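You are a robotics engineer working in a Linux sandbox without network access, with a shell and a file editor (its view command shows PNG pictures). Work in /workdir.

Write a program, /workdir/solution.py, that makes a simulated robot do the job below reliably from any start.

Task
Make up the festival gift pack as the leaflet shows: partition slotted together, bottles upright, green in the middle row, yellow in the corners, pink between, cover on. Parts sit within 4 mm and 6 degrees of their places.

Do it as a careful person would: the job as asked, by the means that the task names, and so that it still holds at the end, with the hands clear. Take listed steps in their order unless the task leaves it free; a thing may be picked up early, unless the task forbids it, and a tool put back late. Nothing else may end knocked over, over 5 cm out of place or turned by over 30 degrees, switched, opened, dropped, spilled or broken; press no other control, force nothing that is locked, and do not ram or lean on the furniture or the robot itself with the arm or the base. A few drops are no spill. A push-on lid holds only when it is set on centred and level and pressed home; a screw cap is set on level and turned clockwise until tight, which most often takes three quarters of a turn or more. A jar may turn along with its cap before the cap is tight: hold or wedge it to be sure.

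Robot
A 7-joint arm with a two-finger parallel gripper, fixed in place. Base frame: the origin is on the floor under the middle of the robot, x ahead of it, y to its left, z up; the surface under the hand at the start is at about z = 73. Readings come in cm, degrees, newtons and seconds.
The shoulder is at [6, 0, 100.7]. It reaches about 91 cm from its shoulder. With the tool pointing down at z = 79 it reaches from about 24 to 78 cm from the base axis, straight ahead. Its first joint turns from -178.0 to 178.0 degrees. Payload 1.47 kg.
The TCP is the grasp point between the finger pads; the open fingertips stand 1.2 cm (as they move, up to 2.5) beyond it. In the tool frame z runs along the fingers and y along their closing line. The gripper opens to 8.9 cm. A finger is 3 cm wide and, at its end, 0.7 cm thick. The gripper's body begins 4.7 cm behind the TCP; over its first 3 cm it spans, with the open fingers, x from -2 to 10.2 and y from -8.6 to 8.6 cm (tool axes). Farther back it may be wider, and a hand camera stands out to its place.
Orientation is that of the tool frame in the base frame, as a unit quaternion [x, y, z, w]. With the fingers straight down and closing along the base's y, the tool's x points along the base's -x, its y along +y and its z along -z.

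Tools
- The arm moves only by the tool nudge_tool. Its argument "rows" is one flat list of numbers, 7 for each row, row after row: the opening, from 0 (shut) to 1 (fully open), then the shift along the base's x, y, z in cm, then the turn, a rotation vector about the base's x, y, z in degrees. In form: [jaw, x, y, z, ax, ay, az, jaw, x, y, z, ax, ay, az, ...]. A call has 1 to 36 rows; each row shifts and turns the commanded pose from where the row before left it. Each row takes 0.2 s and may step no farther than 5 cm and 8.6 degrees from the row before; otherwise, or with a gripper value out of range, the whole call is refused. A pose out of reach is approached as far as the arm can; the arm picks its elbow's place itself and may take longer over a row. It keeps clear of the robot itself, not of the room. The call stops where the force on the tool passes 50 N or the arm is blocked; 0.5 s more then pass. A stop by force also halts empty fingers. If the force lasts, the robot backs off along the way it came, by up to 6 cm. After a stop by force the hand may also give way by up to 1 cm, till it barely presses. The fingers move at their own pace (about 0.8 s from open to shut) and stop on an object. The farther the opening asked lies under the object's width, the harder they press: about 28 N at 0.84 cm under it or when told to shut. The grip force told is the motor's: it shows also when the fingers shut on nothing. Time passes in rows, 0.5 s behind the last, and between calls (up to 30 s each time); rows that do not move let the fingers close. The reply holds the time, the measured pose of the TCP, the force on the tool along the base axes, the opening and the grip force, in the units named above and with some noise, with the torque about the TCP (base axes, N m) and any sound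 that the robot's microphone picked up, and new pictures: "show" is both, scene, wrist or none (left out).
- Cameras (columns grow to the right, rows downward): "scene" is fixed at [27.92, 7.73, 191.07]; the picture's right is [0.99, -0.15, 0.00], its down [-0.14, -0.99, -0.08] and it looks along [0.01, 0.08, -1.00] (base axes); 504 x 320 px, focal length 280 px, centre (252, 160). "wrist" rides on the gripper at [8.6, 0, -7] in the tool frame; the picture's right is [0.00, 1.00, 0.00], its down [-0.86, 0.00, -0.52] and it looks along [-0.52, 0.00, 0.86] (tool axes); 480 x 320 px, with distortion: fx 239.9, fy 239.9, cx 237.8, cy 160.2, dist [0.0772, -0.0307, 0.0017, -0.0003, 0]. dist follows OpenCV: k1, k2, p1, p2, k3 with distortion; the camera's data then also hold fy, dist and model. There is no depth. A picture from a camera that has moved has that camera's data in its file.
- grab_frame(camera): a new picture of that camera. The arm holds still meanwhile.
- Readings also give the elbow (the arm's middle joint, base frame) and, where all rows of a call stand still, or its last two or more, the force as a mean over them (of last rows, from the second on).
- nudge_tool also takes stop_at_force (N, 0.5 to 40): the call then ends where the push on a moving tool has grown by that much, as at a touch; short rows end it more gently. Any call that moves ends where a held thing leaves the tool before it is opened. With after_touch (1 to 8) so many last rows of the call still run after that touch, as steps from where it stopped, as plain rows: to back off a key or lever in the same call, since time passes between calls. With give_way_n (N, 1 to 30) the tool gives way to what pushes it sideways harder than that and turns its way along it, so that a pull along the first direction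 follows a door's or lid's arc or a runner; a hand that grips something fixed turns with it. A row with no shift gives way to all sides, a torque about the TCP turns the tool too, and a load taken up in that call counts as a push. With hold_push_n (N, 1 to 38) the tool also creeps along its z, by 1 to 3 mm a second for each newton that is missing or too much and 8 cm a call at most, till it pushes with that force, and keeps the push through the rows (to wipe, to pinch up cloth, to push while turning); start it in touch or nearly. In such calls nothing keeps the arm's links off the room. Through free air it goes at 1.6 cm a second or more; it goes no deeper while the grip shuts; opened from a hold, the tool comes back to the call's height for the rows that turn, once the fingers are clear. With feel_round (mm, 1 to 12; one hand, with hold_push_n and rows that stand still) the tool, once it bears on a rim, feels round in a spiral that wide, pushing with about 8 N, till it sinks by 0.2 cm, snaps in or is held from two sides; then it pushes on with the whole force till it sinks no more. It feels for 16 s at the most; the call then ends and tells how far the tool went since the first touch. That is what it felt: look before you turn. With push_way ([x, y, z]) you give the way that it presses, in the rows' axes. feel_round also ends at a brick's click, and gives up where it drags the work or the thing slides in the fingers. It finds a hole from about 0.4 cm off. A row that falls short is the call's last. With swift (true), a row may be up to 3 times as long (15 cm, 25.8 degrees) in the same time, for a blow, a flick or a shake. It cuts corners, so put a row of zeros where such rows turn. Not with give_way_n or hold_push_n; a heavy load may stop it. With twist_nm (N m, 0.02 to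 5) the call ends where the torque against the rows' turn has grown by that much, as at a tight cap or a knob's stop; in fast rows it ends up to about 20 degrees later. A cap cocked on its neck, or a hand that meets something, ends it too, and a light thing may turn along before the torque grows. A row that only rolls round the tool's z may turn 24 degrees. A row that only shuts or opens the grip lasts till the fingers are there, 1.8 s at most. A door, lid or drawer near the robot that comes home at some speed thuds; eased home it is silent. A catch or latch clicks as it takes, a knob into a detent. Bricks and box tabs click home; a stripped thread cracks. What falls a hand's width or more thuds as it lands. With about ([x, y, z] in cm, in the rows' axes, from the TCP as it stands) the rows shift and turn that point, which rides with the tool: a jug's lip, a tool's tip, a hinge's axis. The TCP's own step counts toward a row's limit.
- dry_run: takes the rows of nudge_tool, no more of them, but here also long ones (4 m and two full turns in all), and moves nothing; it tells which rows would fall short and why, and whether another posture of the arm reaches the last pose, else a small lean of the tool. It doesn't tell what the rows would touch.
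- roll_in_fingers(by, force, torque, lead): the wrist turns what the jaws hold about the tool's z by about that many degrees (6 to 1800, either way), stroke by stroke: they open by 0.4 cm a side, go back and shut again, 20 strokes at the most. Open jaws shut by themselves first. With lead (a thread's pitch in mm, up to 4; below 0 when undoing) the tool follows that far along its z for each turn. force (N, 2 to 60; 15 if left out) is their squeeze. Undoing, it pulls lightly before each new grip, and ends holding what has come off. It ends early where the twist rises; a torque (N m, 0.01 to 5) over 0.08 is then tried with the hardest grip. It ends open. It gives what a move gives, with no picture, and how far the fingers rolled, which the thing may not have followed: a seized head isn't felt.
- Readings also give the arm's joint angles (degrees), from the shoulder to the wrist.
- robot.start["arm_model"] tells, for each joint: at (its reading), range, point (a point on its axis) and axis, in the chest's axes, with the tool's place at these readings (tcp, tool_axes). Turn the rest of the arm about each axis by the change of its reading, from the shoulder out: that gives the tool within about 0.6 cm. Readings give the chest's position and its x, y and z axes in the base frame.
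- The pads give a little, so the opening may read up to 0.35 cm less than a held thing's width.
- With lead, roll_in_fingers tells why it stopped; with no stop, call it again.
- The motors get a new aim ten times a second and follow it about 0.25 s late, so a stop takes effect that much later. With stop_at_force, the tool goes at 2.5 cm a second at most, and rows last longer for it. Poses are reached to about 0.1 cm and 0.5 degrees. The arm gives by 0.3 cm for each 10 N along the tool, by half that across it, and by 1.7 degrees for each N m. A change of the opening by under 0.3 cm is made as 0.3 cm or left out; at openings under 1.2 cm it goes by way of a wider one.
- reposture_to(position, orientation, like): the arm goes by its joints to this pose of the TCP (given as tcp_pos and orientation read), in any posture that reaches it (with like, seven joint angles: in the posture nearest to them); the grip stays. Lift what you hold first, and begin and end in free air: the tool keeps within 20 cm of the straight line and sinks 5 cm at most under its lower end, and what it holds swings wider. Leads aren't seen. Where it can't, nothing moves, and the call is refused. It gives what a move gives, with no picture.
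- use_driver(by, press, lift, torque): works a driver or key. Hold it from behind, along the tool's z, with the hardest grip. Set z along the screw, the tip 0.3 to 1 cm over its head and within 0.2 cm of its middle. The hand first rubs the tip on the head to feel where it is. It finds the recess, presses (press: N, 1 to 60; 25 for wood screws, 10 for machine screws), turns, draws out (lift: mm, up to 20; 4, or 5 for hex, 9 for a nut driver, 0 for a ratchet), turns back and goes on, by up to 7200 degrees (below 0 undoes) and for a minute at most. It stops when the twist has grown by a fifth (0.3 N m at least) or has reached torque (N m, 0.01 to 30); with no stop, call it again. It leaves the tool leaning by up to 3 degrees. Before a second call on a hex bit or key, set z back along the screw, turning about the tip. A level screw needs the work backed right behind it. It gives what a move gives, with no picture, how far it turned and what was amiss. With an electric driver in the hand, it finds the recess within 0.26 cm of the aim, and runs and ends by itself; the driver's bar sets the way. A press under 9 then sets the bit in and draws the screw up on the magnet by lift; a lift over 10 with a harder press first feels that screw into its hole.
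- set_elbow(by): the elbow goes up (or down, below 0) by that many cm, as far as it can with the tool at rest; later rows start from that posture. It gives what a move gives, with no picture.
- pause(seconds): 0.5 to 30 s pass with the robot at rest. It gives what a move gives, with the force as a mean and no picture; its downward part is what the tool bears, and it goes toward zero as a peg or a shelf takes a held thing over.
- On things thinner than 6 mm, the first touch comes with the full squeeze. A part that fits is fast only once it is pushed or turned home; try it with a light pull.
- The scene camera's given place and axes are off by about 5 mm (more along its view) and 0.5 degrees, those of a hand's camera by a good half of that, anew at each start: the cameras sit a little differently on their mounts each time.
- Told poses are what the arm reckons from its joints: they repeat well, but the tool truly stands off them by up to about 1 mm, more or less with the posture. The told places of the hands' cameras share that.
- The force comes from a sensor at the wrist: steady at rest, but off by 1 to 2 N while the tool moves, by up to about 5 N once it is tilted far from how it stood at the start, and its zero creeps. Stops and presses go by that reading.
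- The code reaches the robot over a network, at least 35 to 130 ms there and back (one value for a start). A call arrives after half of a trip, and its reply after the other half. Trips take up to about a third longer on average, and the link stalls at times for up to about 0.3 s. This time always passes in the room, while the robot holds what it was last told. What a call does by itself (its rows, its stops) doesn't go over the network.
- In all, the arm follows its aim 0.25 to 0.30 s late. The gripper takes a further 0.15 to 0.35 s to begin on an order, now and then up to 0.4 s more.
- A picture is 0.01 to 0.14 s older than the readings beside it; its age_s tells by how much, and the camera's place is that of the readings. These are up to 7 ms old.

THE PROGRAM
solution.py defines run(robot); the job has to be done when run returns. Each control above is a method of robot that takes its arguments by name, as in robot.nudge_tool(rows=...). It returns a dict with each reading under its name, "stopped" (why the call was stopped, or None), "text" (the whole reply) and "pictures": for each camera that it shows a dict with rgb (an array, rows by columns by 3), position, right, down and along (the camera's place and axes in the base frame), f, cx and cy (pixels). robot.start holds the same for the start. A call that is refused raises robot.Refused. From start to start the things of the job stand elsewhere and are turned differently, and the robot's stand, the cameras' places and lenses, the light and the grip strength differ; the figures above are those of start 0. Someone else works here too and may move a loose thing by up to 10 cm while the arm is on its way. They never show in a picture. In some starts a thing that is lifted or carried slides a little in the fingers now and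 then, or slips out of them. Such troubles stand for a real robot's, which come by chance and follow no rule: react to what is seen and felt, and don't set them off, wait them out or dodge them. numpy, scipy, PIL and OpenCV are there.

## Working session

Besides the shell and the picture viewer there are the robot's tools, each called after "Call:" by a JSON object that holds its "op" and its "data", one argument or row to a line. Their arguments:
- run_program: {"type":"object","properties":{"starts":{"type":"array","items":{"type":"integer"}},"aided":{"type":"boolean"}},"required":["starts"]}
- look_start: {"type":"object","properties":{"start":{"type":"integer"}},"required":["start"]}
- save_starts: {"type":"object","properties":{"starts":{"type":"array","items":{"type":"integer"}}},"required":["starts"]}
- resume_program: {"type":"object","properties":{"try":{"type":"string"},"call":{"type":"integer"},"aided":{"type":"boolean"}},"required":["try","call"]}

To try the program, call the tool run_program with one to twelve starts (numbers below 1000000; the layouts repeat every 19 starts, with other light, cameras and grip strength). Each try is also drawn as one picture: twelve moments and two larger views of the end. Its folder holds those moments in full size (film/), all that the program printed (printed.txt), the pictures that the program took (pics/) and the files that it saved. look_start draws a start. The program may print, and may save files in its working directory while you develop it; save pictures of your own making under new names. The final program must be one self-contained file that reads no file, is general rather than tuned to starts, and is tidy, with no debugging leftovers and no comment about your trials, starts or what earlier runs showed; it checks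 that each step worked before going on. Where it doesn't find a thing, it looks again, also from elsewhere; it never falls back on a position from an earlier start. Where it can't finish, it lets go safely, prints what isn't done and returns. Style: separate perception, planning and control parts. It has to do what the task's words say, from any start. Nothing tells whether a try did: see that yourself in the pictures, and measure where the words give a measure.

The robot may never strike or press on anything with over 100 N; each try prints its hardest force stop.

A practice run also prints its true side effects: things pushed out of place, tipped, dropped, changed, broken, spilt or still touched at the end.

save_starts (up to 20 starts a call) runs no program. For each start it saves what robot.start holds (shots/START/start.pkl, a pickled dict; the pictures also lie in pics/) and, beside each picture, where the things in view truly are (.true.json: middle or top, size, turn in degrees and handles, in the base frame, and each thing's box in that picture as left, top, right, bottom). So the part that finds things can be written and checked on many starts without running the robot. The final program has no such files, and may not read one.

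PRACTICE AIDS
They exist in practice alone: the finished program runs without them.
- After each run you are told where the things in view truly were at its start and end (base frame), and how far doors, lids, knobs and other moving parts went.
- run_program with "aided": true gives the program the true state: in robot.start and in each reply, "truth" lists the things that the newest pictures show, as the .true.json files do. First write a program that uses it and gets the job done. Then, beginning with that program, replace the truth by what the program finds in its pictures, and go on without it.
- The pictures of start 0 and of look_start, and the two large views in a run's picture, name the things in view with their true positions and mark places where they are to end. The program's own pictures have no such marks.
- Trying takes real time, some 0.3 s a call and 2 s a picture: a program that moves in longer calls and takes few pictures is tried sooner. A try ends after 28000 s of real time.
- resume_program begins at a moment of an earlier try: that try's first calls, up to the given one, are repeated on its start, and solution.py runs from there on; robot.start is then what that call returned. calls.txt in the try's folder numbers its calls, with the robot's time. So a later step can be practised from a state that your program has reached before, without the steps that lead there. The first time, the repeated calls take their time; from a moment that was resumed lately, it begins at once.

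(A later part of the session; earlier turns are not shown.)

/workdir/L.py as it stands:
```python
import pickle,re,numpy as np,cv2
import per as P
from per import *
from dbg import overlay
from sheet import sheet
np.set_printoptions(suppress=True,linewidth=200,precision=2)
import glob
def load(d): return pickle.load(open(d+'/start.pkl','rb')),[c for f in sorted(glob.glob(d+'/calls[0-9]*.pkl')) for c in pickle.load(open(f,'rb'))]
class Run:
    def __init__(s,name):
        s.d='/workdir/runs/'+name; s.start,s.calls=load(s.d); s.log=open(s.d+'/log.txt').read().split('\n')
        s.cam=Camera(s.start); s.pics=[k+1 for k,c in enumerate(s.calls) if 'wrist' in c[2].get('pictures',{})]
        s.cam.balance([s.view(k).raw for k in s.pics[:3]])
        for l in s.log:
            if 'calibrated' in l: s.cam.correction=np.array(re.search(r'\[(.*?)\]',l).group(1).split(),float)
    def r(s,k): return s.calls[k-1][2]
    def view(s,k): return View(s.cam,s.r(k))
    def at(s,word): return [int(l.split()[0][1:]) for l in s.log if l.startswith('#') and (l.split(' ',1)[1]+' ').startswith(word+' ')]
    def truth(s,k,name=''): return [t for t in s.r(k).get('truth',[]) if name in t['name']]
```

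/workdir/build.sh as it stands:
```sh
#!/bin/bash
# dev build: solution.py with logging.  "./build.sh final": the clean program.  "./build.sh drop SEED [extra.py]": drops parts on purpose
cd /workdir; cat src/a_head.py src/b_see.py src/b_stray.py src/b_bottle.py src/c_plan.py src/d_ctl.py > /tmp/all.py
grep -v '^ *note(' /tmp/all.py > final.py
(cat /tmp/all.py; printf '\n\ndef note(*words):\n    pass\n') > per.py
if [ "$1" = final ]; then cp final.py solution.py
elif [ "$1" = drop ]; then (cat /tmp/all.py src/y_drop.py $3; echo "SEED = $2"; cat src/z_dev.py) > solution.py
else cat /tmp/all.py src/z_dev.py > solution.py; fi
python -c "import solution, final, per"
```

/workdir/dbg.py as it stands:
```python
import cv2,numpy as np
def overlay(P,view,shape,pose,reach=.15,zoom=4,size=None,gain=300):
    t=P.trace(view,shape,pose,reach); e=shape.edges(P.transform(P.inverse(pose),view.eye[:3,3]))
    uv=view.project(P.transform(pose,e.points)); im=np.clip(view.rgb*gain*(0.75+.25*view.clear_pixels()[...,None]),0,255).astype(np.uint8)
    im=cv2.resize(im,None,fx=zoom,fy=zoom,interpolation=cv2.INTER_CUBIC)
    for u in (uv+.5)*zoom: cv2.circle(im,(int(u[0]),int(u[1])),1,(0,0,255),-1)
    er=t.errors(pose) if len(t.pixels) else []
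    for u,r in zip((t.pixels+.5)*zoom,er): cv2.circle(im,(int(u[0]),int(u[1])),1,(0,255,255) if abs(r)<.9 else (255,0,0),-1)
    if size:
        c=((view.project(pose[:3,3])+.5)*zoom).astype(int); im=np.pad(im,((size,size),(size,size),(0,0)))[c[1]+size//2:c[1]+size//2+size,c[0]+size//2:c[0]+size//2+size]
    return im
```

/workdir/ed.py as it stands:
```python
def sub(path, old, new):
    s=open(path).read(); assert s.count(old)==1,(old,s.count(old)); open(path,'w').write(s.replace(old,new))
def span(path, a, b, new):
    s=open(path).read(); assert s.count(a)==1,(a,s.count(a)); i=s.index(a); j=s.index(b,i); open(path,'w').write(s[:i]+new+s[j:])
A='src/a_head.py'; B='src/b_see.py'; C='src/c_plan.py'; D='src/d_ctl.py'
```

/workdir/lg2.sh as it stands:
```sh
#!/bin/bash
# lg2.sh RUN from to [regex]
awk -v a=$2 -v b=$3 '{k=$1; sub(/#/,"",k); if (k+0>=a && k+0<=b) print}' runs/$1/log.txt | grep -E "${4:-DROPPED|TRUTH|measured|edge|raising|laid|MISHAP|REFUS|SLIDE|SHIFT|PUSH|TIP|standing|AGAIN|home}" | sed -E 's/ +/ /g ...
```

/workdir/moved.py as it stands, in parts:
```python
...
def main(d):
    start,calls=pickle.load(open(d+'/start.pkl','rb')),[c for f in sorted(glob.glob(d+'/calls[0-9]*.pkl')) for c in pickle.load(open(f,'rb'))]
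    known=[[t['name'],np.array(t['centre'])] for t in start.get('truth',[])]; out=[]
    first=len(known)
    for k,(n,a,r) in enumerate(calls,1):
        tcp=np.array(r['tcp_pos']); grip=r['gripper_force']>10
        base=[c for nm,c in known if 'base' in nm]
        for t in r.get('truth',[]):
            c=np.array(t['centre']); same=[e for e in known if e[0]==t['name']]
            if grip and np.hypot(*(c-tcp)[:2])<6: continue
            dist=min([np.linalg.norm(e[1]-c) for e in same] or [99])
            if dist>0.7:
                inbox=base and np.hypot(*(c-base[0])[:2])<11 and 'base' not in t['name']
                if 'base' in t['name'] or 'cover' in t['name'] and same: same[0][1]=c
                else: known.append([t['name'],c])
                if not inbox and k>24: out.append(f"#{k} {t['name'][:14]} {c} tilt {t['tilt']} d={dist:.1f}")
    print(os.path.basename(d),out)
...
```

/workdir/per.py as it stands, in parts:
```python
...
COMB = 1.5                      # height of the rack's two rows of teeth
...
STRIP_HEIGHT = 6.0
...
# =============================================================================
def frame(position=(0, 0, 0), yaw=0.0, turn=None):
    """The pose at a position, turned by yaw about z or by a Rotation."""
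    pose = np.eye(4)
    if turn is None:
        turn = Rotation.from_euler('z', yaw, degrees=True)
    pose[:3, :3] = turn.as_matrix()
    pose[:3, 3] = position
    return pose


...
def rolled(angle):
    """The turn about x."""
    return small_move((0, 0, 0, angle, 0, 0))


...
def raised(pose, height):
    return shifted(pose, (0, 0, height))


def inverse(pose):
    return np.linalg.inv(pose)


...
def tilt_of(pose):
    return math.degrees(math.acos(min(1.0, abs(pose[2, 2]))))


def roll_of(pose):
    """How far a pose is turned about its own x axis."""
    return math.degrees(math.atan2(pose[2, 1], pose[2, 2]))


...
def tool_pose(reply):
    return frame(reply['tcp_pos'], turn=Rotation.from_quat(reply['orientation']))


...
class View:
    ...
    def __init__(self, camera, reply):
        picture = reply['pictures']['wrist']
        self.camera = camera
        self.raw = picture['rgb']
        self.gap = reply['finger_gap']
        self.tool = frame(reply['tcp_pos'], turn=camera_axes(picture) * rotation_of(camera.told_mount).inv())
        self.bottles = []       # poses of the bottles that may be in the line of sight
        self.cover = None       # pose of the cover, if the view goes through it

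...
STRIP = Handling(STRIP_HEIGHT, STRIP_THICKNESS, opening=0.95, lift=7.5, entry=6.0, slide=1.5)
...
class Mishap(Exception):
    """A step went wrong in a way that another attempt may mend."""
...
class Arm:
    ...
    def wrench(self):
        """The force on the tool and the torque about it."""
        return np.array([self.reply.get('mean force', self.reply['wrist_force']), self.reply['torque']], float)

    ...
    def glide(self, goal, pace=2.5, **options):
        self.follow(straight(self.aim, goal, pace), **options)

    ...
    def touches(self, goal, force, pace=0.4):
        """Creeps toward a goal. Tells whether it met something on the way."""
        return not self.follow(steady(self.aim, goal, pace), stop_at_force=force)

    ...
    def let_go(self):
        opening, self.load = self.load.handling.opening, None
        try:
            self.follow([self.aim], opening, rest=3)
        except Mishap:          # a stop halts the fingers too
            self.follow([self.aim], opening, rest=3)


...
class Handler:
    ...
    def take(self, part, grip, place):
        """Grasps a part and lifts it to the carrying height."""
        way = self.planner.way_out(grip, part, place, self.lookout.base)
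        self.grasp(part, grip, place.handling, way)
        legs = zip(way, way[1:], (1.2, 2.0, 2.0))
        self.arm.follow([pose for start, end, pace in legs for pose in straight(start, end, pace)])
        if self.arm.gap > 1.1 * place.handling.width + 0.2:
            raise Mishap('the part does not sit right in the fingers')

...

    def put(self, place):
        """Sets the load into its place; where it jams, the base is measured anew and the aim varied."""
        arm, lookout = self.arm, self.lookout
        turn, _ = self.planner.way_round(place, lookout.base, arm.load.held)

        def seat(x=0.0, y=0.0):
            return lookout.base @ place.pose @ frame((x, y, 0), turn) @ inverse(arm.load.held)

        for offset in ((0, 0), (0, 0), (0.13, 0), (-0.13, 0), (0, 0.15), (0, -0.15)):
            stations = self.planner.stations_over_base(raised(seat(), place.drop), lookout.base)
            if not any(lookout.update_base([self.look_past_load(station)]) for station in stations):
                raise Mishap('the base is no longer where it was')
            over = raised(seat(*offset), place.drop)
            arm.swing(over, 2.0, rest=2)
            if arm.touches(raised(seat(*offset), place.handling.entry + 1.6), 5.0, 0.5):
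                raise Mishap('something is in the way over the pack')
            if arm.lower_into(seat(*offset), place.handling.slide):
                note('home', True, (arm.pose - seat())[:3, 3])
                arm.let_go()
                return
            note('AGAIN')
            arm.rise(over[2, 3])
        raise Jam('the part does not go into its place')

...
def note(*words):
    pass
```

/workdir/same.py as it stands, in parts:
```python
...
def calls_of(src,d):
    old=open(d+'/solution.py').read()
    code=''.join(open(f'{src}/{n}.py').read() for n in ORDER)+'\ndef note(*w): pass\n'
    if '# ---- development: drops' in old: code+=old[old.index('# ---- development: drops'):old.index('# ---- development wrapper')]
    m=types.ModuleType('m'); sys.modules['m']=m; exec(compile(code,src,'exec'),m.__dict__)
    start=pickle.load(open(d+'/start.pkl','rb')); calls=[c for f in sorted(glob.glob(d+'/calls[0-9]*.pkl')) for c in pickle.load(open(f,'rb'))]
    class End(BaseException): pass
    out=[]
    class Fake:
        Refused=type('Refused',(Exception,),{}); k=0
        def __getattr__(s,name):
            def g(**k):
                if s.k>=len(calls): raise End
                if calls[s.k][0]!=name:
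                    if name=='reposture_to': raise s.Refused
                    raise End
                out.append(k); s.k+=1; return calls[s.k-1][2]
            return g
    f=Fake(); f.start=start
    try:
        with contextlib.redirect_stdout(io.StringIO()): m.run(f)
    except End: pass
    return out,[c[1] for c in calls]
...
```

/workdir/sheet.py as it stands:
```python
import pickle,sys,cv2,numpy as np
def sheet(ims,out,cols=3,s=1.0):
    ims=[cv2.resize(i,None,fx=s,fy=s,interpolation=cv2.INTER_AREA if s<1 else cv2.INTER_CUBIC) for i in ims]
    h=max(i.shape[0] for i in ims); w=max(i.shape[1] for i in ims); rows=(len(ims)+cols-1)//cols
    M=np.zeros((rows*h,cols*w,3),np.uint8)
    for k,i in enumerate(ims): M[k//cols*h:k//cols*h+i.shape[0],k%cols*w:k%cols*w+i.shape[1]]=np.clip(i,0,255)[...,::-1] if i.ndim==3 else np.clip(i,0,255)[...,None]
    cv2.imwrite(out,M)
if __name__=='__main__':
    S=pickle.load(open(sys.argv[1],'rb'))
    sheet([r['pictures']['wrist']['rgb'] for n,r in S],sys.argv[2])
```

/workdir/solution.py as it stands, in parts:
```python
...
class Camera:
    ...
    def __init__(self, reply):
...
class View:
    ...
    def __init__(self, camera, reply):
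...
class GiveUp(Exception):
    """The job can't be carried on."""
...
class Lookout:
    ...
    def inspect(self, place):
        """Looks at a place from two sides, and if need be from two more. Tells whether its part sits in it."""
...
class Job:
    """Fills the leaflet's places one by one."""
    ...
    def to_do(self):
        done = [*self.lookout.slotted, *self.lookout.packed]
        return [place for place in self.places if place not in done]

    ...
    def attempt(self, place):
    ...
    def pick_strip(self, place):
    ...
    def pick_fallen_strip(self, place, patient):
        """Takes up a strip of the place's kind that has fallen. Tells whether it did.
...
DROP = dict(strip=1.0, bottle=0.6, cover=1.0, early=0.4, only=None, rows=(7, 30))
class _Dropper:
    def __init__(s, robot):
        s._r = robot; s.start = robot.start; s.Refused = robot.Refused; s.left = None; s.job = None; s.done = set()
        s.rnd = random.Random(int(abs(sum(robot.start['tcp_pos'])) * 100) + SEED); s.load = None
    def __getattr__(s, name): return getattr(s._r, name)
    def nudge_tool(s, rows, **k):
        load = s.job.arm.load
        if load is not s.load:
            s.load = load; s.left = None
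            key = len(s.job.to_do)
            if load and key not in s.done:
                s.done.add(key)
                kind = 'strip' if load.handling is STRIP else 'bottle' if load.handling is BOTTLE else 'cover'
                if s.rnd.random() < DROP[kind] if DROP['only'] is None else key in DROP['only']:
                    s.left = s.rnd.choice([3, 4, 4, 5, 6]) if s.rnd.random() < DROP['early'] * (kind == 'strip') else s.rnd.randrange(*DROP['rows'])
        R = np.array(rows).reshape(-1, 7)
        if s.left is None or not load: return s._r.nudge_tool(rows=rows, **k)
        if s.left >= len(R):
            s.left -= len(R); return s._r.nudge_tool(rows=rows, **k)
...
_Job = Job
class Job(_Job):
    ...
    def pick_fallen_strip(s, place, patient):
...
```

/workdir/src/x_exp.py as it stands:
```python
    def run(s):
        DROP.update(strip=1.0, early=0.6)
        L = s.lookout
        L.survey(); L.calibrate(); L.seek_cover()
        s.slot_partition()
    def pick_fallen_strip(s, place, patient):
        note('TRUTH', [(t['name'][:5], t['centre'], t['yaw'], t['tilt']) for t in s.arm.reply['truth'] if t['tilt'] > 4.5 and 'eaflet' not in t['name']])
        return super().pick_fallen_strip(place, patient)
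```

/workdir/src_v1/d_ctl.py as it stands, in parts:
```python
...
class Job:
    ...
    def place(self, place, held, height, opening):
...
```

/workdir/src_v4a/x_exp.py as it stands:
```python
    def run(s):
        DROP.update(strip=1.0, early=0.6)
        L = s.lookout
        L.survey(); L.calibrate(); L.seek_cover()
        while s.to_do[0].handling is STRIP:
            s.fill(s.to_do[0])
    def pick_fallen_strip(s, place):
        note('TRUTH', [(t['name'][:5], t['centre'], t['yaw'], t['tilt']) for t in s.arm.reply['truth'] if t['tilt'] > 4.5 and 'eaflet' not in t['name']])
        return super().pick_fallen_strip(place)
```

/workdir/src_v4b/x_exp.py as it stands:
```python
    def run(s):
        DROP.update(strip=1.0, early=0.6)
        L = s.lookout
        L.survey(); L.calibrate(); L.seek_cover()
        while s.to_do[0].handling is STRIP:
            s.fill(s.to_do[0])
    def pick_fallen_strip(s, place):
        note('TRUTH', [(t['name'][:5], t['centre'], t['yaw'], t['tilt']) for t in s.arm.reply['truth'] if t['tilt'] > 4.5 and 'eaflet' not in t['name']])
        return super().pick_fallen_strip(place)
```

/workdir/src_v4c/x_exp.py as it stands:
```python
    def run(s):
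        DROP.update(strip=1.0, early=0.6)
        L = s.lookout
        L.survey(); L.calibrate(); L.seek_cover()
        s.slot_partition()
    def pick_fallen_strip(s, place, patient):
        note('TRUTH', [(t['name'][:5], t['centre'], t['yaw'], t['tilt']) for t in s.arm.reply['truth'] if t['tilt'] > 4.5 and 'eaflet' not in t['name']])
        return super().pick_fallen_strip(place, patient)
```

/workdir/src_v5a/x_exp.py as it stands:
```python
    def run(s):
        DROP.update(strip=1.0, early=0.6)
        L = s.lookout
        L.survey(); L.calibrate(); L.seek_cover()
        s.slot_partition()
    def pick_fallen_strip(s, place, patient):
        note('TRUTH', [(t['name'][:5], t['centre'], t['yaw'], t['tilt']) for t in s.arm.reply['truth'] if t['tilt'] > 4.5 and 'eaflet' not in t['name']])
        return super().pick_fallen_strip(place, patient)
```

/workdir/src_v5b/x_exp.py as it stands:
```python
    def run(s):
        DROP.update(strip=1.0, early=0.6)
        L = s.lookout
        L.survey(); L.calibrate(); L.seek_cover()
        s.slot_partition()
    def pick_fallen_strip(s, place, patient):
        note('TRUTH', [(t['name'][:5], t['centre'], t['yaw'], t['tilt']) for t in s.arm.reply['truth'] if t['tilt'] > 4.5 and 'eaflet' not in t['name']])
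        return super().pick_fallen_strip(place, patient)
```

```bash
cd /workdir; python - <<'E'
from L import *
R=Run('051_start17'); last=None
for k in range(1,len(R.calls)+1):
    n,a,r=R.calls[k-1]
    c=[(t['centre'],t['yaw'],t['tilt']) for t in r.get('truth',[]) if 'cover' in t['name']]
    if c and (last is None or np.linalg.norm(np.subtract(c[0][0],last))>0.3):
        print(k,n,{x:y for x,y in a.items() if x not in('rows','like','position','orientation')},r['tcp_pos'],r['finger_gap'],r['wrist_force'],(r['stopped'] or '')[:40],c); last=c[0][0]
E
./lg2.sh 051_start17 0 999 'DROPPED|TRUTH|edge|raising|laid|MISHAP|REFUS|SLIDE|SHIFT|PUSH|TIP|AGAIN|home|gripped' 200
```

```text
1 nudge_tool {} [45.46, 18.9, 112.0] 8.88 [-0.2, 0.0, 0.0]  [([18.6, 62.2, 79.5], -41.0, 0)]
140 nudge_tool {} [11.09, 53.76, 80.79] 0.28 [1.8, 1.7, 0.3]  [([18.4, 61.9, 79.5], -42.0, 0)]
194 nudge_tool {} [5.33, 45.89, 95.01] 0.85 [-0.2, 0.3, -3.7]  [([20.7, 67.3, 81.4], -18.0, 20)]
195 nudge_tool {} [5.32, 45.87, 94.98] 0.8 [-0.2, 0.3, -3.3]  [([20.9, 67.7, 81.7], -17.0, 22)]
196 nudge_tool {} [5.31, 45.88, 89.02] 0.53 [-0.4, 1.3, -3.3]  [([22.0, 68.8, 81.3], -9.0, 19)]
197 nudge_tool {'stop_at_force': 4.0} [5.28, 45.83, 82.13] 0.33 [-0.5, 1.1, -2.7] stopped in row 20: the force on the tool [([22.6, 67.9, 79.5], -9.0, 0)]
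284 nudge_tool {} [3.6, 50.75, 95.44] 0.8 [-0.4, 0.7, -4.6]  [([21.5, 70.7, 82.2], -11.0, 27)]
285 nudge_tool {} [3.59, 50.76, 95.43] 0.68 [-0.4, 0.8, -4.6]  [([21.7, 71.7, 82.6], -11.0, 33)]
286 nudge_tool {} [3.57, 50.73, 89.45] 0.35 [-0.3, 0.8, -3.7]  [([22.3, 72.1, 82.1], -3.0, 27)]
287 nudge_tool {'stop_at_force': 4.0} [3.67, 50.75, 83.38] 0.33 [0.8, 0.0, -2.8] stopped in row 18: the force on the tool [([22.6, 69.6, 79.5], -1.0, 3)]
325 nudge_tool {} [7.21, 48.46, 94.9] 0.28 [-0.1, 0.7, -0.7]  [([22.7, 69.9, 79.5], 0.0, 3)]
426 nudge_tool {} [15.8, 63.38, 89.63] 1.0 [-0.4, 0.2, -0.6]  [([22.7, 70.2, 79.4], 0.0, 3)]
#25 gripped 0.28 [-0.01 -0.02 0.8 ]
#27 DROPPED 6 (10.02 52.32 91.70)
#27 MISHAP the part slipped out of the fingers
#35 TRUTH ((long (9.80 52.70 77.90) -41.00 8))
#58 raising <[11.34 54.12 80.98] yaw 138.4 tilt 7.6> -0.00 lean 8 depth 1.70 askew 0.00 along -5.67 0.95
#63 gripped 0.00 [5.93 0.24 1.45]
#64 MISHAP the fingers did not get hold of the part
#72 TRUTH ()
#90 gripped 0.28 [ 0.01 -0.41 0.76]
#98 home True [0.01 0.05 0.02]
#112 gripped 0.28 [-0.01 0.03 1.33]
#114 DROPPED 4 (11.39 53.96 88.83)
#114 MISHAP the part slipped out of the fingers
#122 TRUTH ()
#140 gripped 0.28 [-0. 0.06 0.81]
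#148 home True [ 0.04 0.02 -0.03]
#162 gripped 0.28 [-0. -0.04 0.8 ]
#164 DROPPED 4 (4.97 46.89 88.32)
#164 MISHAP the part slipped out of the fingers
#172 TRUTH ((short (5.20 46.50 77.80) -42.00 9))
#188 raising <[ 5.35 46.05 80.76] yaw 137.3 tilt 9.9> -6.81 lean 0 depth 1.70 askew 0.00 along 0.00 0.95
#193 gripped 0.33 [-0.11 0.04 0.79]
#194 MISHAP the part does not sit right in the fingers
#206 TRUTH ()
#224 gripped 0.28 [ 0. -0.06 0.82]
#230 home True [ 0.04 0.03 -0.01]
#245 gripped 0.28 [-0.04 -0.09 0.82]
#247 DROPPED 11 (6.54 48.79 95.00)
#247 MISHAP the part slipped out of the fingers
#255 TRUTH ((short (6.70 48.30 77.80) -41.00 9))
#278 raising <[ 6.79 47.92 80.73] yaw -42.5 tilt 10.1> 7.16 lean -8 depth 1.70 askew 0.00 along -4.08 0.95
#283 gripped 0.35 [-4.25 -0.06 1.34]
#284 MISHAP the part does not sit right in the fingers
#296 TRUTH ((short (6.60 49.00 77.80) -41.00 7))
#319 raising <[ 6.84 48.71 80.79] yaw 138.2 tilt 8.3> -4.21 lean 8 depth 1.70 askew 0.00 along 0.00 0.95
#324 gripped 0.33 [0.27 0.17 0.79]
#328 laid [-0.04 -0.13 0.28] 0.05 (85.40 38.10 -10.60 76.30 -1.10 64.40 78.60)
#331 gripped 0.28 [-0. 0.01 0.8 ]
#346 home True [-0.42 0.01 -0.49]
#360 gripped 0.28 [0.03 0.02 0.82]
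#363 DROPPED 15 (30.40 43.20 95.00)
#363 MISHAP the part slipped out of the fingers
#371 TRUTH ((short (28.20 46.30 75.50) -160.00 38))
#387 raising <[28.8 44.63 78.17] yaw 18.5 tilt 36.1> 36.13 lean 16 depth 1.70 askew 0.00 along -5.44 0.95
#392 MISHAP the fingers met something on their way down
#400 TRUTH ((short (28.40 46.50 75.40) -159.00 41))
#416 raising <[29. 44.79 77.98] yaw 20.6 tilt 39.2> 39.20 lean 8 depth 1.70 askew 0.00 along -6.80 0.95
#421 gripped 0.28 [ 6.81 -0.01 1.67]
#425 laid [-0.03 0.05 0.31] 0.51 (72.20 37.80 16.90 77.20 -20.30 66.70 93.90)
#428 gripped 0.28 [-0.06 0.02 0.65]
#448 home True [-0.62 -0.1 -0.43]
```

```bash
cd /workdir; cat show.py | head -20; python show.py 051_start17 184-188 3 1.0; python - <<'E'
from L import *
R=Run('051_start17')
for k in list(range(189,200))+list(range(280,289))+list(range(321,327)):
    n,a,r=R.calls[k-1]; print(k,n,{x:y for x,y in a.items() if x not in('rows','like','position','orientation')},r['tcp_pos'],r['finger_gap'],r['wrist_force'],r['torque'],[(t['centre'],t['yaw'],t['tilt']) for t in r.get('truth',[]) if 'strip' in t['name'] and t['centre'][0]<15])
E
```

```text
import sys
from L import *
R=Run(sys.argv[1]); ks=[]
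for a in sys.argv[2].split(','):
    if '-' in a: x,y=map(int,a.split('-')); ks+=[k for k in R.pics if x<=k<=y]
    else: ks.append(int(a))
ims=[]
for k in ks:
    im=np.ascontiguousarray(np.clip(R.view(k).rgb*320,0,255).astype(np.uint8)); cv2.putText(im,str(k),(4,20),0,.7,(255,0,0),2); ims.append(im)
sheet(ims,'v/a.png',int(sys.argv[3]) if len(sys.argv)>3 else 4,float(sys.argv[4]) if len(sys.argv)>4 else .8)
189 nudge_tool {} [12.83, 38.93, 98.18] 8.88 [0.0, 1.9, 0.5] [-0.24, -0.06, 0.16] [([5.2, 46.5, 77.8], -42.0, 9), ([6.6, 48.6, 76.8], -42.0, 0), ([8.1, 50.3, 76.8], -42.0, 0)]
190 reposture_to {} [5.43, 44.25, 98.15] 8.88 [-0.2, 0.9, 0.1] [-0.14, -0.02, 0.0] [([5.2, 46.5, 77.8], -42.0, 9), ([6.6, 48.6, 76.8], -42.0, 0), ([8.1, 50.3, 76.8], -42.0, 0)]
191 nudge_tool {} [5.43, 44.23, 91.38] 0.85 [0.1, 0.7, 0.0] [-0.11, 0.01, 0.01] [([5.2, 46.5, 77.8], -42.0, 9), ([6.6, 48.6, 76.8], -42.0, 0), ([8.1, 50.3, 76.8], -42.0, 0)]
192 nudge_tool {'stop_at_force': 5.0} [5.28, 46.01, 81.59] 0.85 [-0.2, 0.9, -0.1] [-0.13, -0.03, 0.01] [([5.2, 46.5, 77.8], -42.0, 9), ([6.6, 48.6, 76.8], -42.0, 0), ([8.1, 50.3, 76.8], -42.0, 0)]
193 nudge_tool {} [5.25, 45.96, 81.55] 0.33 [-0.5, -0.2, -0.1] [-0.3, 0.11, 0.07] [([5.2, 46.5, 77.8], -42.0, 9), ([6.6, 48.6, 76.8], -41.0, 0), ([8.1, 50.3, 76.8], -41.0, 0)]
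194 nudge_tool {} [5.33, 45.89, 95.01] 0.85 [-0.2, 0.3, -3.7] [-0.33, 0.25, -0.07] [([4.7, 45.8, 91.2], -42.0, 19), ([5.3, 47.5, 88.1], -36.0, 26), ([6.6, 49.1, 87.2], -36.0, 26)]
195 nudge_tool {} [5.32, 45.87, 94.98] 0.8 [-0.2, 0.3, -3.3] [-0.34, 0.25, -0.07] [([4.8, 45.8, 91.1], -42.0, 18), ([5.2, 47.5, 87.9], -35.0, 25), ([6.6, 49.1, 87.1], -35.0, 25)]
196 nudge_tool {} [5.31, 45.88, 89.02] 0.53 [-0.4, 1.3, -3.3] [-0.24, 0.36, 0.09] [([5.0, 46.2, 85.0], -42.0, 9), ([5.9, 48.4, 82.3], -39.0, 14), ([7.4, 50.1, 82.0], -39.0, 14)]
197 nudge_tool {'stop_at_force': 4.0} [5.28, 45.83, 82.13] 0.33 [-0.5, 1.1, -2.7] [-0.15, 0.22, 0.13] [([5.2, 46.4, 78.2], -41.0, 11), ([6.5, 48.6, 76.8], -41.0, 0), ([8.0, 50.4, 76.8], -41.0, 0)]
198 nudge_tool {} [5.34, 45.93, 82.14] 1.0 [-0.2, 0.7, -0.2] [-0.11, -0.04, 0.01] [([5.2, 46.9, 76.8], -41.0, 0), ([6.5, 48.7, 76.8], -41.0, 0), ([8.0, 50.4, 76.8], -41.0, 0)]
199 nudge_tool {} [5.37, 45.89, 98.19] 1.0 [-0.1, 0.7, -0.2] [-0.11, -0.01, 0.0] [([5.2, 46.9, 76.8], -41.0, 0), ([6.5, 48.7, 76.8], -41.0, 0), ([8.0, 50.4, 76.8], -41.0, 0)]
280 reposture_to {} [3.62, 48.96, 98.18] 8.88 [-0.3, 0.7, -0.7] [-0.1, -0.07, 0.01] [([6.7, 48.3, 77.8], -41.0, 9), ([8.0, 50.5, 76.8], -41.0, 0)]
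281 nudge_tool {} [3.56, 48.96, 91.84] 0.93 [-0.1, 0.4, -0.7] [-0.07, -0.02, 0.01] [([6.7, 48.3, 77.8], -41.0, 9), ([8.0, 50.5, 76.8], -41.0, 0)]
282 nudge_tool {'stop_at_force': 5.0} [3.62, 50.77, 82.02] 0.93 [-0.1, 0.7, -0.5] [-0.1, -0.03, 0.0] [([6.7, 48.3, 77.8], -41.0, 9), ([8.0, 50.5, 76.8], -41.0, 0)]
283 nudge_tool {} [3.58, 50.74, 82.01] 0.35 [-0.7, -1.3, -0.2] [-0.34, 0.24, -0.03] [([6.7, 48.4, 77.8], -42.0, 9), ([8.0, 50.5, 76.8], -41.0, 0)]
284 nudge_tool {} [3.6, 50.75, 95.44] 0.8 [-0.4, 0.7, -4.6] [-0.32, 0.31, -0.04] [([6.2, 48.0, 90.9], -43.0, 15), ([6.6, 49.9, 87.3], -37.0, 22)]
285 nudge_tool {} [3.59, 50.76, 95.43] 0.68 [-0.4, 0.8, -4.6] [-0.31, 0.29, -0.04] [([6.2, 48.2, 90.8], -43.0, 13), ([6.7, 50.2, 86.9], -37.0, 21)]
286 nudge_tool {} [3.57, 50.73, 89.45] 0.35 [-0.3, 0.8, -3.7] [-0.17, 0.37, 0.04] [([6.5, 48.6, 84.6], -41.0, 13), ([7.3, 51.3, 80.8], -40.0, 17)]
287 nudge_tool {'stop_at_force': 4.0} [3.67, 50.75, 83.38] 0.33 [0.8, 0.0, -2.8] [-0.2, 0.19, -0.17] [([6.6, 48.7, 78.6], -41.0, 14), ([7.9, 51.1, 76.8], -43.0, 0)]
288 nudge_tool {} [3.62, 50.8, 83.42] 1.0 [-0.2, 0.4, -1.0] [-0.06, -0.05, 0.0] [([6.6, 49.0, 77.8], -41.0, 7), ([7.8, 51.1, 76.8], -43.0, 0)]
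321 reposture_to {} [7.57, 47.04, 98.19] 8.88 [0.1, 0.8, 0.1] [-0.13, 0.01, 0.02] [([6.6, 49.0, 77.8], -41.0, 7), ([7.8, 51.1, 76.8], -43.0, 0)]
322 nudge_tool {} [7.62, 46.99, 91.32] 0.95 [0.2, 0.6, -0.2] [-0.08, 0.03, 0.03] [([6.6, 49.0, 77.8], -41.0, 7), ([7.8, 51.1, 76.8], -43.0, 0)]
323 nudge_tool {'stop_at_force': 5.0} [7.06, 48.32, 81.49] 0.95 [0.2, 0.6, -0.3] [-0.1, 0.02, 0.02] [([6.6, 49.0, 77.8], -41.0, 7), ([7.8, 51.1, 76.8], -43.0, 0)]
324 nudge_tool {} [7.05, 48.24, 81.47] 0.33 [-0.5, -0.1, 0.1] [-0.2, 0.07, -0.03] [([6.6, 49.0, 77.8], -41.0, 9), ([7.9, 51.3, 76.8], -43.0, 0)]
325 nudge_tool {} [7.21, 48.46, 94.9] 0.28 [-0.1, 0.7, -0.7] [-0.09, -0.01, 0.02] [([6.8, 49.2, 91.2], -41.0, 9), ([8.1, 51.3, 76.8], -42.0, 0)]
326 nudge_tool {} [22.22, 63.05, 94.35] 0.28 [-0.2, 0.0, -0.9] [-0.01, -0.05, 0.03] [([8.1, 51.3, 76.8], -42.0, 0)]
```

View /workdir/v/a.png

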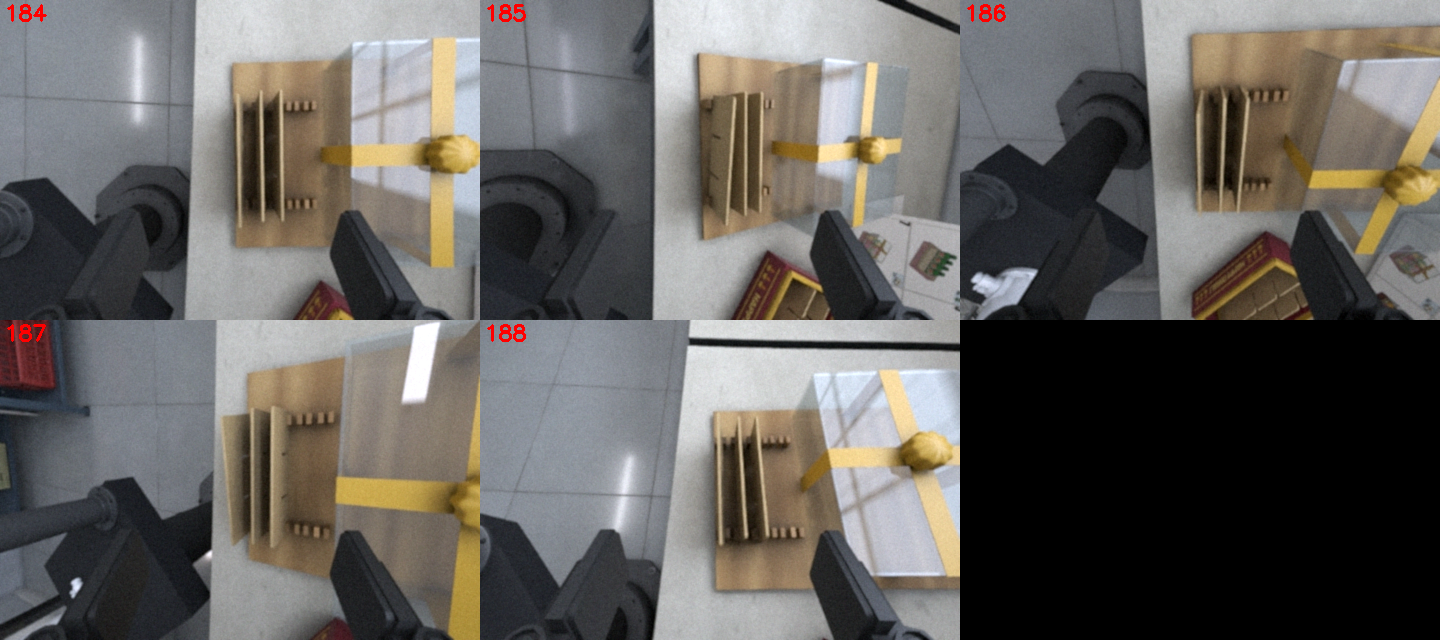

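```bash
cd /workdir; cat > e_tmp.py <<'E'
from ed import *
sub(D,"""        legs = zip(way, way[1:], (1.2, 2.0, 2.0))
""","""        if place.handling is STRIP and 2 < tilt_of(part) < 20:
            self.draw_out()
        legs = zip([self.arm.aim] + way[1:], way[1:], (1.2, 2.0, 2.0))
""")
sub(D,"""    def put(self, place):""",'''    def draw_out(self):
        """Lifts a leaning strip gently off the combs. Where it is wedged in their teeth, it is first set upright."""
        arm, held = self.arm, self.arm.load.held
        start, foot = arm.aim, frame((0, 0, COMB / 2 - STRIP_HEIGHT))
        upright = start @ held @ foot @ rolled(-roll_of(start @ held)) @ inverse(held @ foot)
        for pose in (start, upright):
            arm.glide(pose, 0.2)
            note('draw', roll_of(arm.pose @ held), arm.gap, arm.wrench[0], arm.wrench[1])
            if not arm.touches(raised(pose, COMB + 0.3), 2.0, 0.2):
                return
        arm.glide(upright, 0.2)
        arm.let_go()
        raise Mishap('the strip is wedged')

    def put(self, place):''')
E
python e_tmp.py; grep -E 'calibrated|^#(172|174|255|257) cover|^#(15[0-9]|23[0-9]) (base|strips)' runs/051_start17/log.txt | cut -c1-420; grep -E '^#[0-9]+ strips' runs/051_start17/log.txt | head -1 | cut -c1-500; grep -E ' cover ' runs/051_start17/log.txt | cut -c1-100; cat xlib.py | head -30
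```

```text
#15 calibrated [-0.1  -0.27 -0.12 -0.27  0.08 -0.14] [[36.9  33.89 79.18] yaw -77.8 tilt 0.0 sup 0.93 n 1644 sd [0.   0.   0.01 0.   0.   0.02]]
#153 base [[36.89 33.91 79.18] yaw -78.0 tilt 0.0 sup 0.88 n 391 sd [0.01 0.01 0.   0.   0.   0.04]]
#156 strips ((short <[ 5.05 46.82 79.98] yaw -41.7 tilt 0.0>) (short <[ 8.25 50.26 79.98] yaw -41.7 tilt 0.0>) (short <[ 6.72 48.54 79.98] yaw -41.7 tilt 0.0>))
#235 base [[36.89 33.93 79.18] yaw -77.9 tilt 0.0 sup 0.87 n 418 sd [0.01 0.01 0.   0.   0.   0.04]]
#238 strips ((short <[ 8.1  50.39 79.98] yaw -41.7 tilt 0.0>) (short <[ 6.57 48.67 79.98] yaw -41.7 tilt 0.0>) (short <[ 5.25 47.04 79.98] yaw -41.7 tilt 0.0>))
#19 strips ((long <[ 9.73 52.43 79.98] yaw -41.7 tilt 0.0>) (short <[ 5.44 47.13 79.98] yaw -41.7 tilt 0.0>) (short <[ 8.37 50.69 79.98] yaw -41.7 tilt 0.0>) (long <[11.51 54.05 79.98] yaw -41.7 tilt 0.0>) (short <[ 7.01 48.81 79.98] yaw -41.7 tilt 0.0>))
#17 cover [[18.6  62.15 83.  ] yaw -41.6 tilt 0.0 sup 1.00 n 156 sd [0.01 0.01 0.04 0.   0.   0.04]]
#38 cover [[18.59 62.15 83.  ] yaw -41.6 tilt 0.0 sup 0.99 n 155 sd [0.01 0.01 0.04 0.   0.   0.04]]
#75 cover [[18.58 62.16 83.01] yaw -41.6 tilt 0.0 sup 1.00 n 156 sd [0.01 0.01 0.04 0.   0.   0.04]]
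#125 cover [[18.61 62.15 82.99] yaw -41.6 tilt 0.0 sup 1.00 n 156 sd [0.01 0.01 0.04 0.   0.   0.04]
#175 cover [[18.31 61.82 82.99] yaw -41.8 tilt 0.0 sup 1.00 n 156 sd [0.01 0.01 0.04 0.   0.   0.04]
#209 cover [[22.72 67.86 82.93] yaw -9.7 tilt 0.0 sup 1.00 n 156 sd [0.01 0.01 0.04 0.   0.   0.05]]
#258 cover [[22.7  67.89 83.  ] yaw -9.7 tilt 0.0 sup 1.00 n 156 sd [0.01 0.01 0.04 0.   0.   0.04]]
#299 cover [[22.69 69.7  82.56] yaw -1.0 tilt 0.0 sup 0.94 n 148 sd [0.01 0.01 0.06 0.   0.   0.05]]
#374 cover [[22.85 70.14 82.58] yaw -0.3 tilt 0.0 sup 0.94 n 148 sd [0.01 0.01 0.06 0.   0.   0.05]]
#403 cover [[22.84 70.17 82.63] yaw -0.4 tilt 0.0 sup 0.94 n 148 sd [0.01 0.01 0.07 0.   0.   0.05]]
import numpy as np, pickle, math
from scipy.spatial.transform import Rotation as Rot
from scipy.optimize import least_squares
def down(yaw):
    """tool pointing down; yaw = direction the wrist camera looks toward (deg)"""
    return Rot.from_euler('z',yaw,degrees=True)*Rot.from_quat([0,1,0,0])
CAM=np.array([8.6,0,-7.0]); CAMR=np.array([[0,1,0],[-0.8562,0,-0.5166],[-0.5166,0,0.8562]]).T
class Kin:
    def __init__(s,start):
        m=start['arm_model']; s.q0=np.array(m['at']); o=np.array(start['chest position'])
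        s.pt=np.array(m['point'])+o; s.ax=np.array(m['axis']); s.ax/=np.linalg.norm(s.ax,axis=1)[:,None]
        s.p0=np.array(m['tcp'])+o; s.R0=Rot.from_matrix(np.array(m['tool_axes']).T); s.rng=np.array(m['range'])
    def fk(s,q):
        p=s.p0; R=s.R0
        for i in range(6,-1,-1):
            r=Rot.from_rotvec(s.ax[i]*(q[i]-s.q0[i]),degrees=True); p=s.pt[i]+r.apply(p-s.pt[i]); R=r*R
        return p,R
    def ik(s,p,R):
        az=np.degrees(np.arctan2(p[1],p[0]-6)); x=R.apply([-1,0,0]); h=np.degrees(np.arctan2(x[1],x[0]))
        q7=(az-h)%360-180
        def f(q):
            a,B=s.fk(q); return np.r_[a-p,(B*R.inv()).as_rotvec()*20,q[2]*0.05]
        r=least_squares(f,[az,10,0,100,0,70,q7]); return r.x,np.linalg.norm(r.fun[:6])
class A:
    def __init__(s,robot):
        s.r=robot; s.last=robot.start; s.sync(); s.jaw=min(1,s.last['finger_gap']/8.88); s.shots=[]
        if 'arm_model' in robot.start: s.kin=Kin(robot.start)
    def sync(s):
        s.p=np.array(s.last['tcp_pos'],float); s.R=Rot.from_quat(s.last['orientation'])
    def log(s,w,p,R):
```

```bash
cd /workdir; cat > mkres.py <<'E'
"""dev: mkres.py RUN CALL -> src/x_res.py, which takes up a recorded run's state at the first seek_fallen_strip after CALL"""
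import sys,pickle,glob,types,io,contextlib,numpy as np
d='runs/'+sys.argv[1]; K=int(sys.argv[2])
m=types.ModuleType('m'); sys.modules['m']=m; exec(open(d+'/solution.py').read(),m.__dict__)
start=pickle.load(open(d+'/start.pkl','rb')); calls=[c for f in sorted(glob.glob(d+'/calls[0-9]*.pkl')) for c in pickle.load(open(f,'rb'))]
class End(BaseException): pass
class Fake:
    Refused=type('Refused',(Exception,),{}); k=0
    def __getattr__(s,name):
        def g(**k):
            if s.k>=K: raise End
            if calls[s.k][0]!=name: raise s.Refused
            s.k+=1; return calls[s.k-1][2]
        return g
f=Fake(); f.start=start; job=m.Job(f)
try:
    with contextlib.redirect_stdout(io.StringIO()): job.run()
except End: pass
L=job.lookout
st=dict(table=L.table,base=L.base,rack=L.rack,cover=L.cover,crate=L.crate,racked=L.racked,waiting=L.waiting,slotted=[job.places.index(p) for p in L.slotted],gain=L.camera.gain,corr=L.camera.correction,model={k:start[k] for k in('arm_model','chest position')})
open('src/x_res.py','w').write(f'''    def __init__(s, robot):
        import pickle
        st = pickle.loads({pickle.dumps(st)!r})
        robot.start.update(st['model'])
        d = _Dropper(robot); _Job.__init__(s, d); d.job = s
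        DROP.update(only=[]); L = s.lookout
        for k in 'table base rack cover crate racked waiting'.split(): setattr(L, k, st[k])
        L.slotted = [s.places[k] for k in st['slotted']]; L.camera.gain = st['gain']; L.camera.correction = st['corr']
    def run(s):
        place = s.to_do[0]
        for k in range(5):
            with s.attempt(place):
                if not s.pick_fallen_strip(place, False): s.pick_strip(place)
                s.handler.put(place)
            if s.lookout.inspect(place): return
        raise GiveUp('no')
''')
print(st['slotted'],[(k,p[:3,3]) for k,p in L.racked])
E
python mkres.py 051_start17 172 && ./build.sh drop 1 src/x_res.py; sed -n '170,174p' runs/051_start17/calls.txt | cut -c1-120
```

```text
[0, 1] [('short', array([ 8.25, 50.26, 79.98])), ('short', array([ 6.72, 48.54, 79.98]))]
170 364.4 s reposture_to
171 365.6 s nudge_tool
172 367.8 s nudge_tool
173 368.9 s nudge_tool
174 370.9 s reposture_to
```

Call:
{"op": "resume_program", "data": {
  "try": "051_start17",
  "call": 172,
  "aided": true
}}

```text
start 17: the program ran to its end; ended at 487 s after 52 calls; force stops 0; side effects: none; picture: runs/052_start17/film.png
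truly, at the start (base frame, cm): gift pack base middle [36.9, 33.9, 76.0], turned -78.0 degrees; gift pack cover middle [18.6, 62.2, 79.5], turned -41.0 degrees; long partition strip middle [9.9, 52.4, 76.8], turned -41.0 degrees; long partition strip middle [11.4, 54.1, 76.8], turned -41.0 degrees; short partition strip middle [5.4, 47.2, 76.8], turned -41.0 degrees; short partition strip middle [6.9, 48.9, 76.8], turned -41.0 degrees; short partition strip middle [8.4, 50.6, 76.8], turned -41.0 degrees; mango sherbet bottle middle [51.8, -1.1, 80.0], turned 116.0 degrees; rose sherbet bottle middle [57.9, -4.8, 80.0], turned 67.0 degrees; rose sherbet bottle middle [62.9, 0.9, 80.0], turned 49.0 degrees; mango sherbet bottle middle [55.8, 6.8, 80.0], turned -118.0 degrees; khus sherbet bottle middle [45.8, 5.6, 80.0], turned 22.0 degrees; khus sherbet bottle middle [50.7, 11.3, 80.0], turned 67.0 degrees; khus sherbet bottle middle [55.7, 17.1, 80.0], turned 49.0 degrees; khus sherbet bottle middle [60.6, 22.9, 80.0], turned 31.0 degrees; mango sherbet bottle middle [61.7, 11.9, 80.0], turned 40.0 degrees
truly, at the end (base frame, cm): gift pack base middle [36.8, 33.9, 76.0], turned -78.0 degrees; gift pack cover middle [18.4, 62.0, 79.5], turned -41.0 degrees; long partition strip middle [39.4, 34.5, 76.8], turned -78.0 degrees; long partition strip middle [34.2, 33.4, 76.8], turned -78.0 degrees; short partition strip middle [36.8, 33.9, 76.8], turned -168.0 degrees; short partition strip middle [6.7, 48.7, 76.8], turned -41.0 degrees; short partition strip middle [8.2, 50.5, 76.8], turned -41.0 degrees; mango sherbet bottle middle [51.8, -1.1, 80.0], turned 116.0 degrees; khus sherbet bottle middle [45.8, 5.6, 80.0], turned 22.0 degrees; khus sherbet bottle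 middle [50.7, 11.3, 80.0], turned 67.0 degrees; khus sherbet bottle middle [55.7, 17.1, 80.0], turned 49.0 degrees; khus sherbet bottle middle [60.6, 22.9, 80.0], turned 31.0 degrees; mango sherbet bottle middle [61.7, 11.9, 80.0], turned 40.0 degrees; rose sherbet bottle middle [69.3, 5.5, 80.0], turned 104.0 degrees; rose sherbet bottle middle [72.8, 12.5, 80.0], turned 76.0 degrees; mango sherbet bottle middle [66.7, 17.7, 80.0], turned 22.0 degrees
The gift pack is made up.
```

```bash
cd /workdir; ls runs | tail -3; ./lg2.sh 052_start17 0 999 'draw|raising|laid|MISHAP|home|gripped' 200; python - <<'E'
import pickle,glob
calls=[c for f in sorted(glob.glob('/workdir/runs/052_start17/calls[0-9]*.pkl')) for c in pickle.load(open(f,'rb'))]
for k in range(19,31):
    n,a,r=calls[k-1]; print(k,n,{x:y for x,y in a.items() if x not in('rows','like','position','orientation')},r['tcp_pos'],r['finger_gap'],r['wrist_force'],r['torque'],(r['stopped'] or '')[:20],[(t['centre'],t['yaw'],t['tilt']) for t in r.get('truth',[]) if 'strip' in t['name'] and t['centre'][0]<15])
E
```

```text
051_start3
051_start9
052_start17
#23 raising <[ 5.43 45.99 80.74] yaw -42.8 tilt 9.7> 6.78 lean 0 depth 1.70 askew 0.00 along 0.00 0.95
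#28 gripped 0.33 [ 0.05 -0.07 0.86]
#29 draw 6.89 0.33 [-1.15 -1.31 0.12] [-0.36 0.09 -0.02]
#31 draw 0.08 0.28 [-0.3 0. 0. ] [-0.08 -0.01 -0.01]
#36 laid [ 0.11 0.03 -0.1 ] 0.22 (79.10 23.40 3.30 97.70 -1.20 59.50 -55.50)
#39 gripped 0.28 [-0.08 0.07 0.73]
#47 home True [-0.03 -0. -0.01]
19 nudge_tool {'show': 'wrist'} [7.35, 43.96, 97.51] 8.88 [0.1, 1.2, 0.6] [-0.2, -0.03, 0.08]  [([5.2, 46.5, 77.8], -42.0, 9), ([6.6, 48.6, 76.8], -42.0, 0), ([8.1, 50.3, 76.8], -42.0, 0)]
20 nudge_tool {'show': 'wrist'} [-0.47, 38.94, 95.59] 8.88 [-0.4, 2.2, -0.1] [-0.28, -0.06, -0.04]  [([5.2, 46.5, 77.8], -42.0, 9), ([6.6, 48.6, 76.8], -42.0, 0), ([8.1, 50.3, 76.8], -42.0, 0)]
21 nudge_tool {'show': 'wrist'} [0.13, 50.66, 96.49] 8.88 [0.1, 0.1, -0.3] [-0.01, 0.01, 0.01]  [([5.2, 46.5, 77.8], -42.0, 9), ([6.6, 48.6, 76.8], -42.0, 0), ([8.1, 50.3, 76.8], -42.0, 0)]
22 nudge_tool {'show': 'wrist'} [11.69, 52.18, 95.52] 8.88 [0.3, -0.1, 0.6] [0.01, -0.02, -0.01]  [([5.2, 46.5, 77.8], -42.0, 9), ([6.6, 48.6, 76.8], -42.0, 0), ([8.1, 50.3, 76.8], -42.0, 0)]
23 nudge_tool {'show': 'wrist'} [12.82, 38.97, 94.75] 8.88 [0.2, 2.1, 0.1] [-0.22, 0.01, 0.19]  [([5.2, 46.5, 77.8], -42.0, 9), ([6.6, 48.6, 76.8], -42.0, 0), ([8.1, 50.3, 76.8], -42.0, 0)]
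24 nudge_tool {} [12.82, 38.95, 98.22] 8.88 [0.2, 1.8, 0.2] [-0.2, -0.02, 0.17]  [([5.2, 46.5, 77.8], -42.0, 9), ([6.6, 48.6, 76.8], -42.0, 0), ([8.1, 50.3, 76.8], -42.0, 0)]
25 reposture_to {} [5.52, 44.17, 98.14] 8.88 [-0.1, 0.9, -0.1] [-0.13, -0.02, 0.0]  [([5.2, 46.5, 77.8], -42.0, 9), ([6.6, 48.6, 76.8], -42.0, 0), ([8.1, 50.3, 76.8], -42.0, 0)]
26 nudge_tool {} [5.57, 44.19, 91.35] 0.85 [-0.2, 0.9, -0.1] [-0.13, -0.03, 0.0]  [([5.2, 46.5, 77.8], -42.0, 9), ([6.6, 48.6, 76.8], -42.0, 0), ([8.1, 50.3, 76.8], -42.0, 0)]
27 nudge_tool {'stop_at_force': 5.0} [5.57, 45.89, 81.61] 0.85 [0.1, 0.9, 0.1] [-0.14, 0.01, 0.01]  [([5.2, 46.5, 77.8], -42.0, 9), ([6.6, 48.6, 76.8], -42.0, 0), ([8.1, 50.3, 76.8], -42.0, 0)]
28 nudge_tool {} [5.53, 45.87, 81.59] 0.33 [-1.1, -1.3, 0.2] [-0.37, 0.09, -0.03]  [([5.3, 46.6, 77.8], -42.0, 9), ([6.6, 48.6, 76.8], -41.0, 0), ([8.1, 50.4, 76.8], -41.0, 0)]
29 nudge_tool {} [5.53, 45.87, 81.59] 0.33 [-1.2, -1.3, 0.0] [-0.36, 0.09, -0.02]  [([5.3, 46.6, 77.8], -42.0, 9), ([6.6, 48.6, 76.8], -41.0, 0), ([8.1, 50.4, 76.8], -41.0, 0)]
30 nudge_tool {'stop_at_force': 2.0} [5.52, 45.91, 81.61] 0.33 [-0.3, 0.6, 0.1] [-0.23, 0.08, 0.07] stopped in row 2: th [([5.3, 46.6, 77.8], -42.0, 9), ([6.6, 48.7, 76.8], -42.0, 0), ([8.1, 50.4, 76.8], -42.0, 0)]
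```

```bash
cd /workdir; rm -rf src_v5c; cp -r src src_v5c; ./build.sh drop 11 src/x_exp.py
```

```text
(no output)
```

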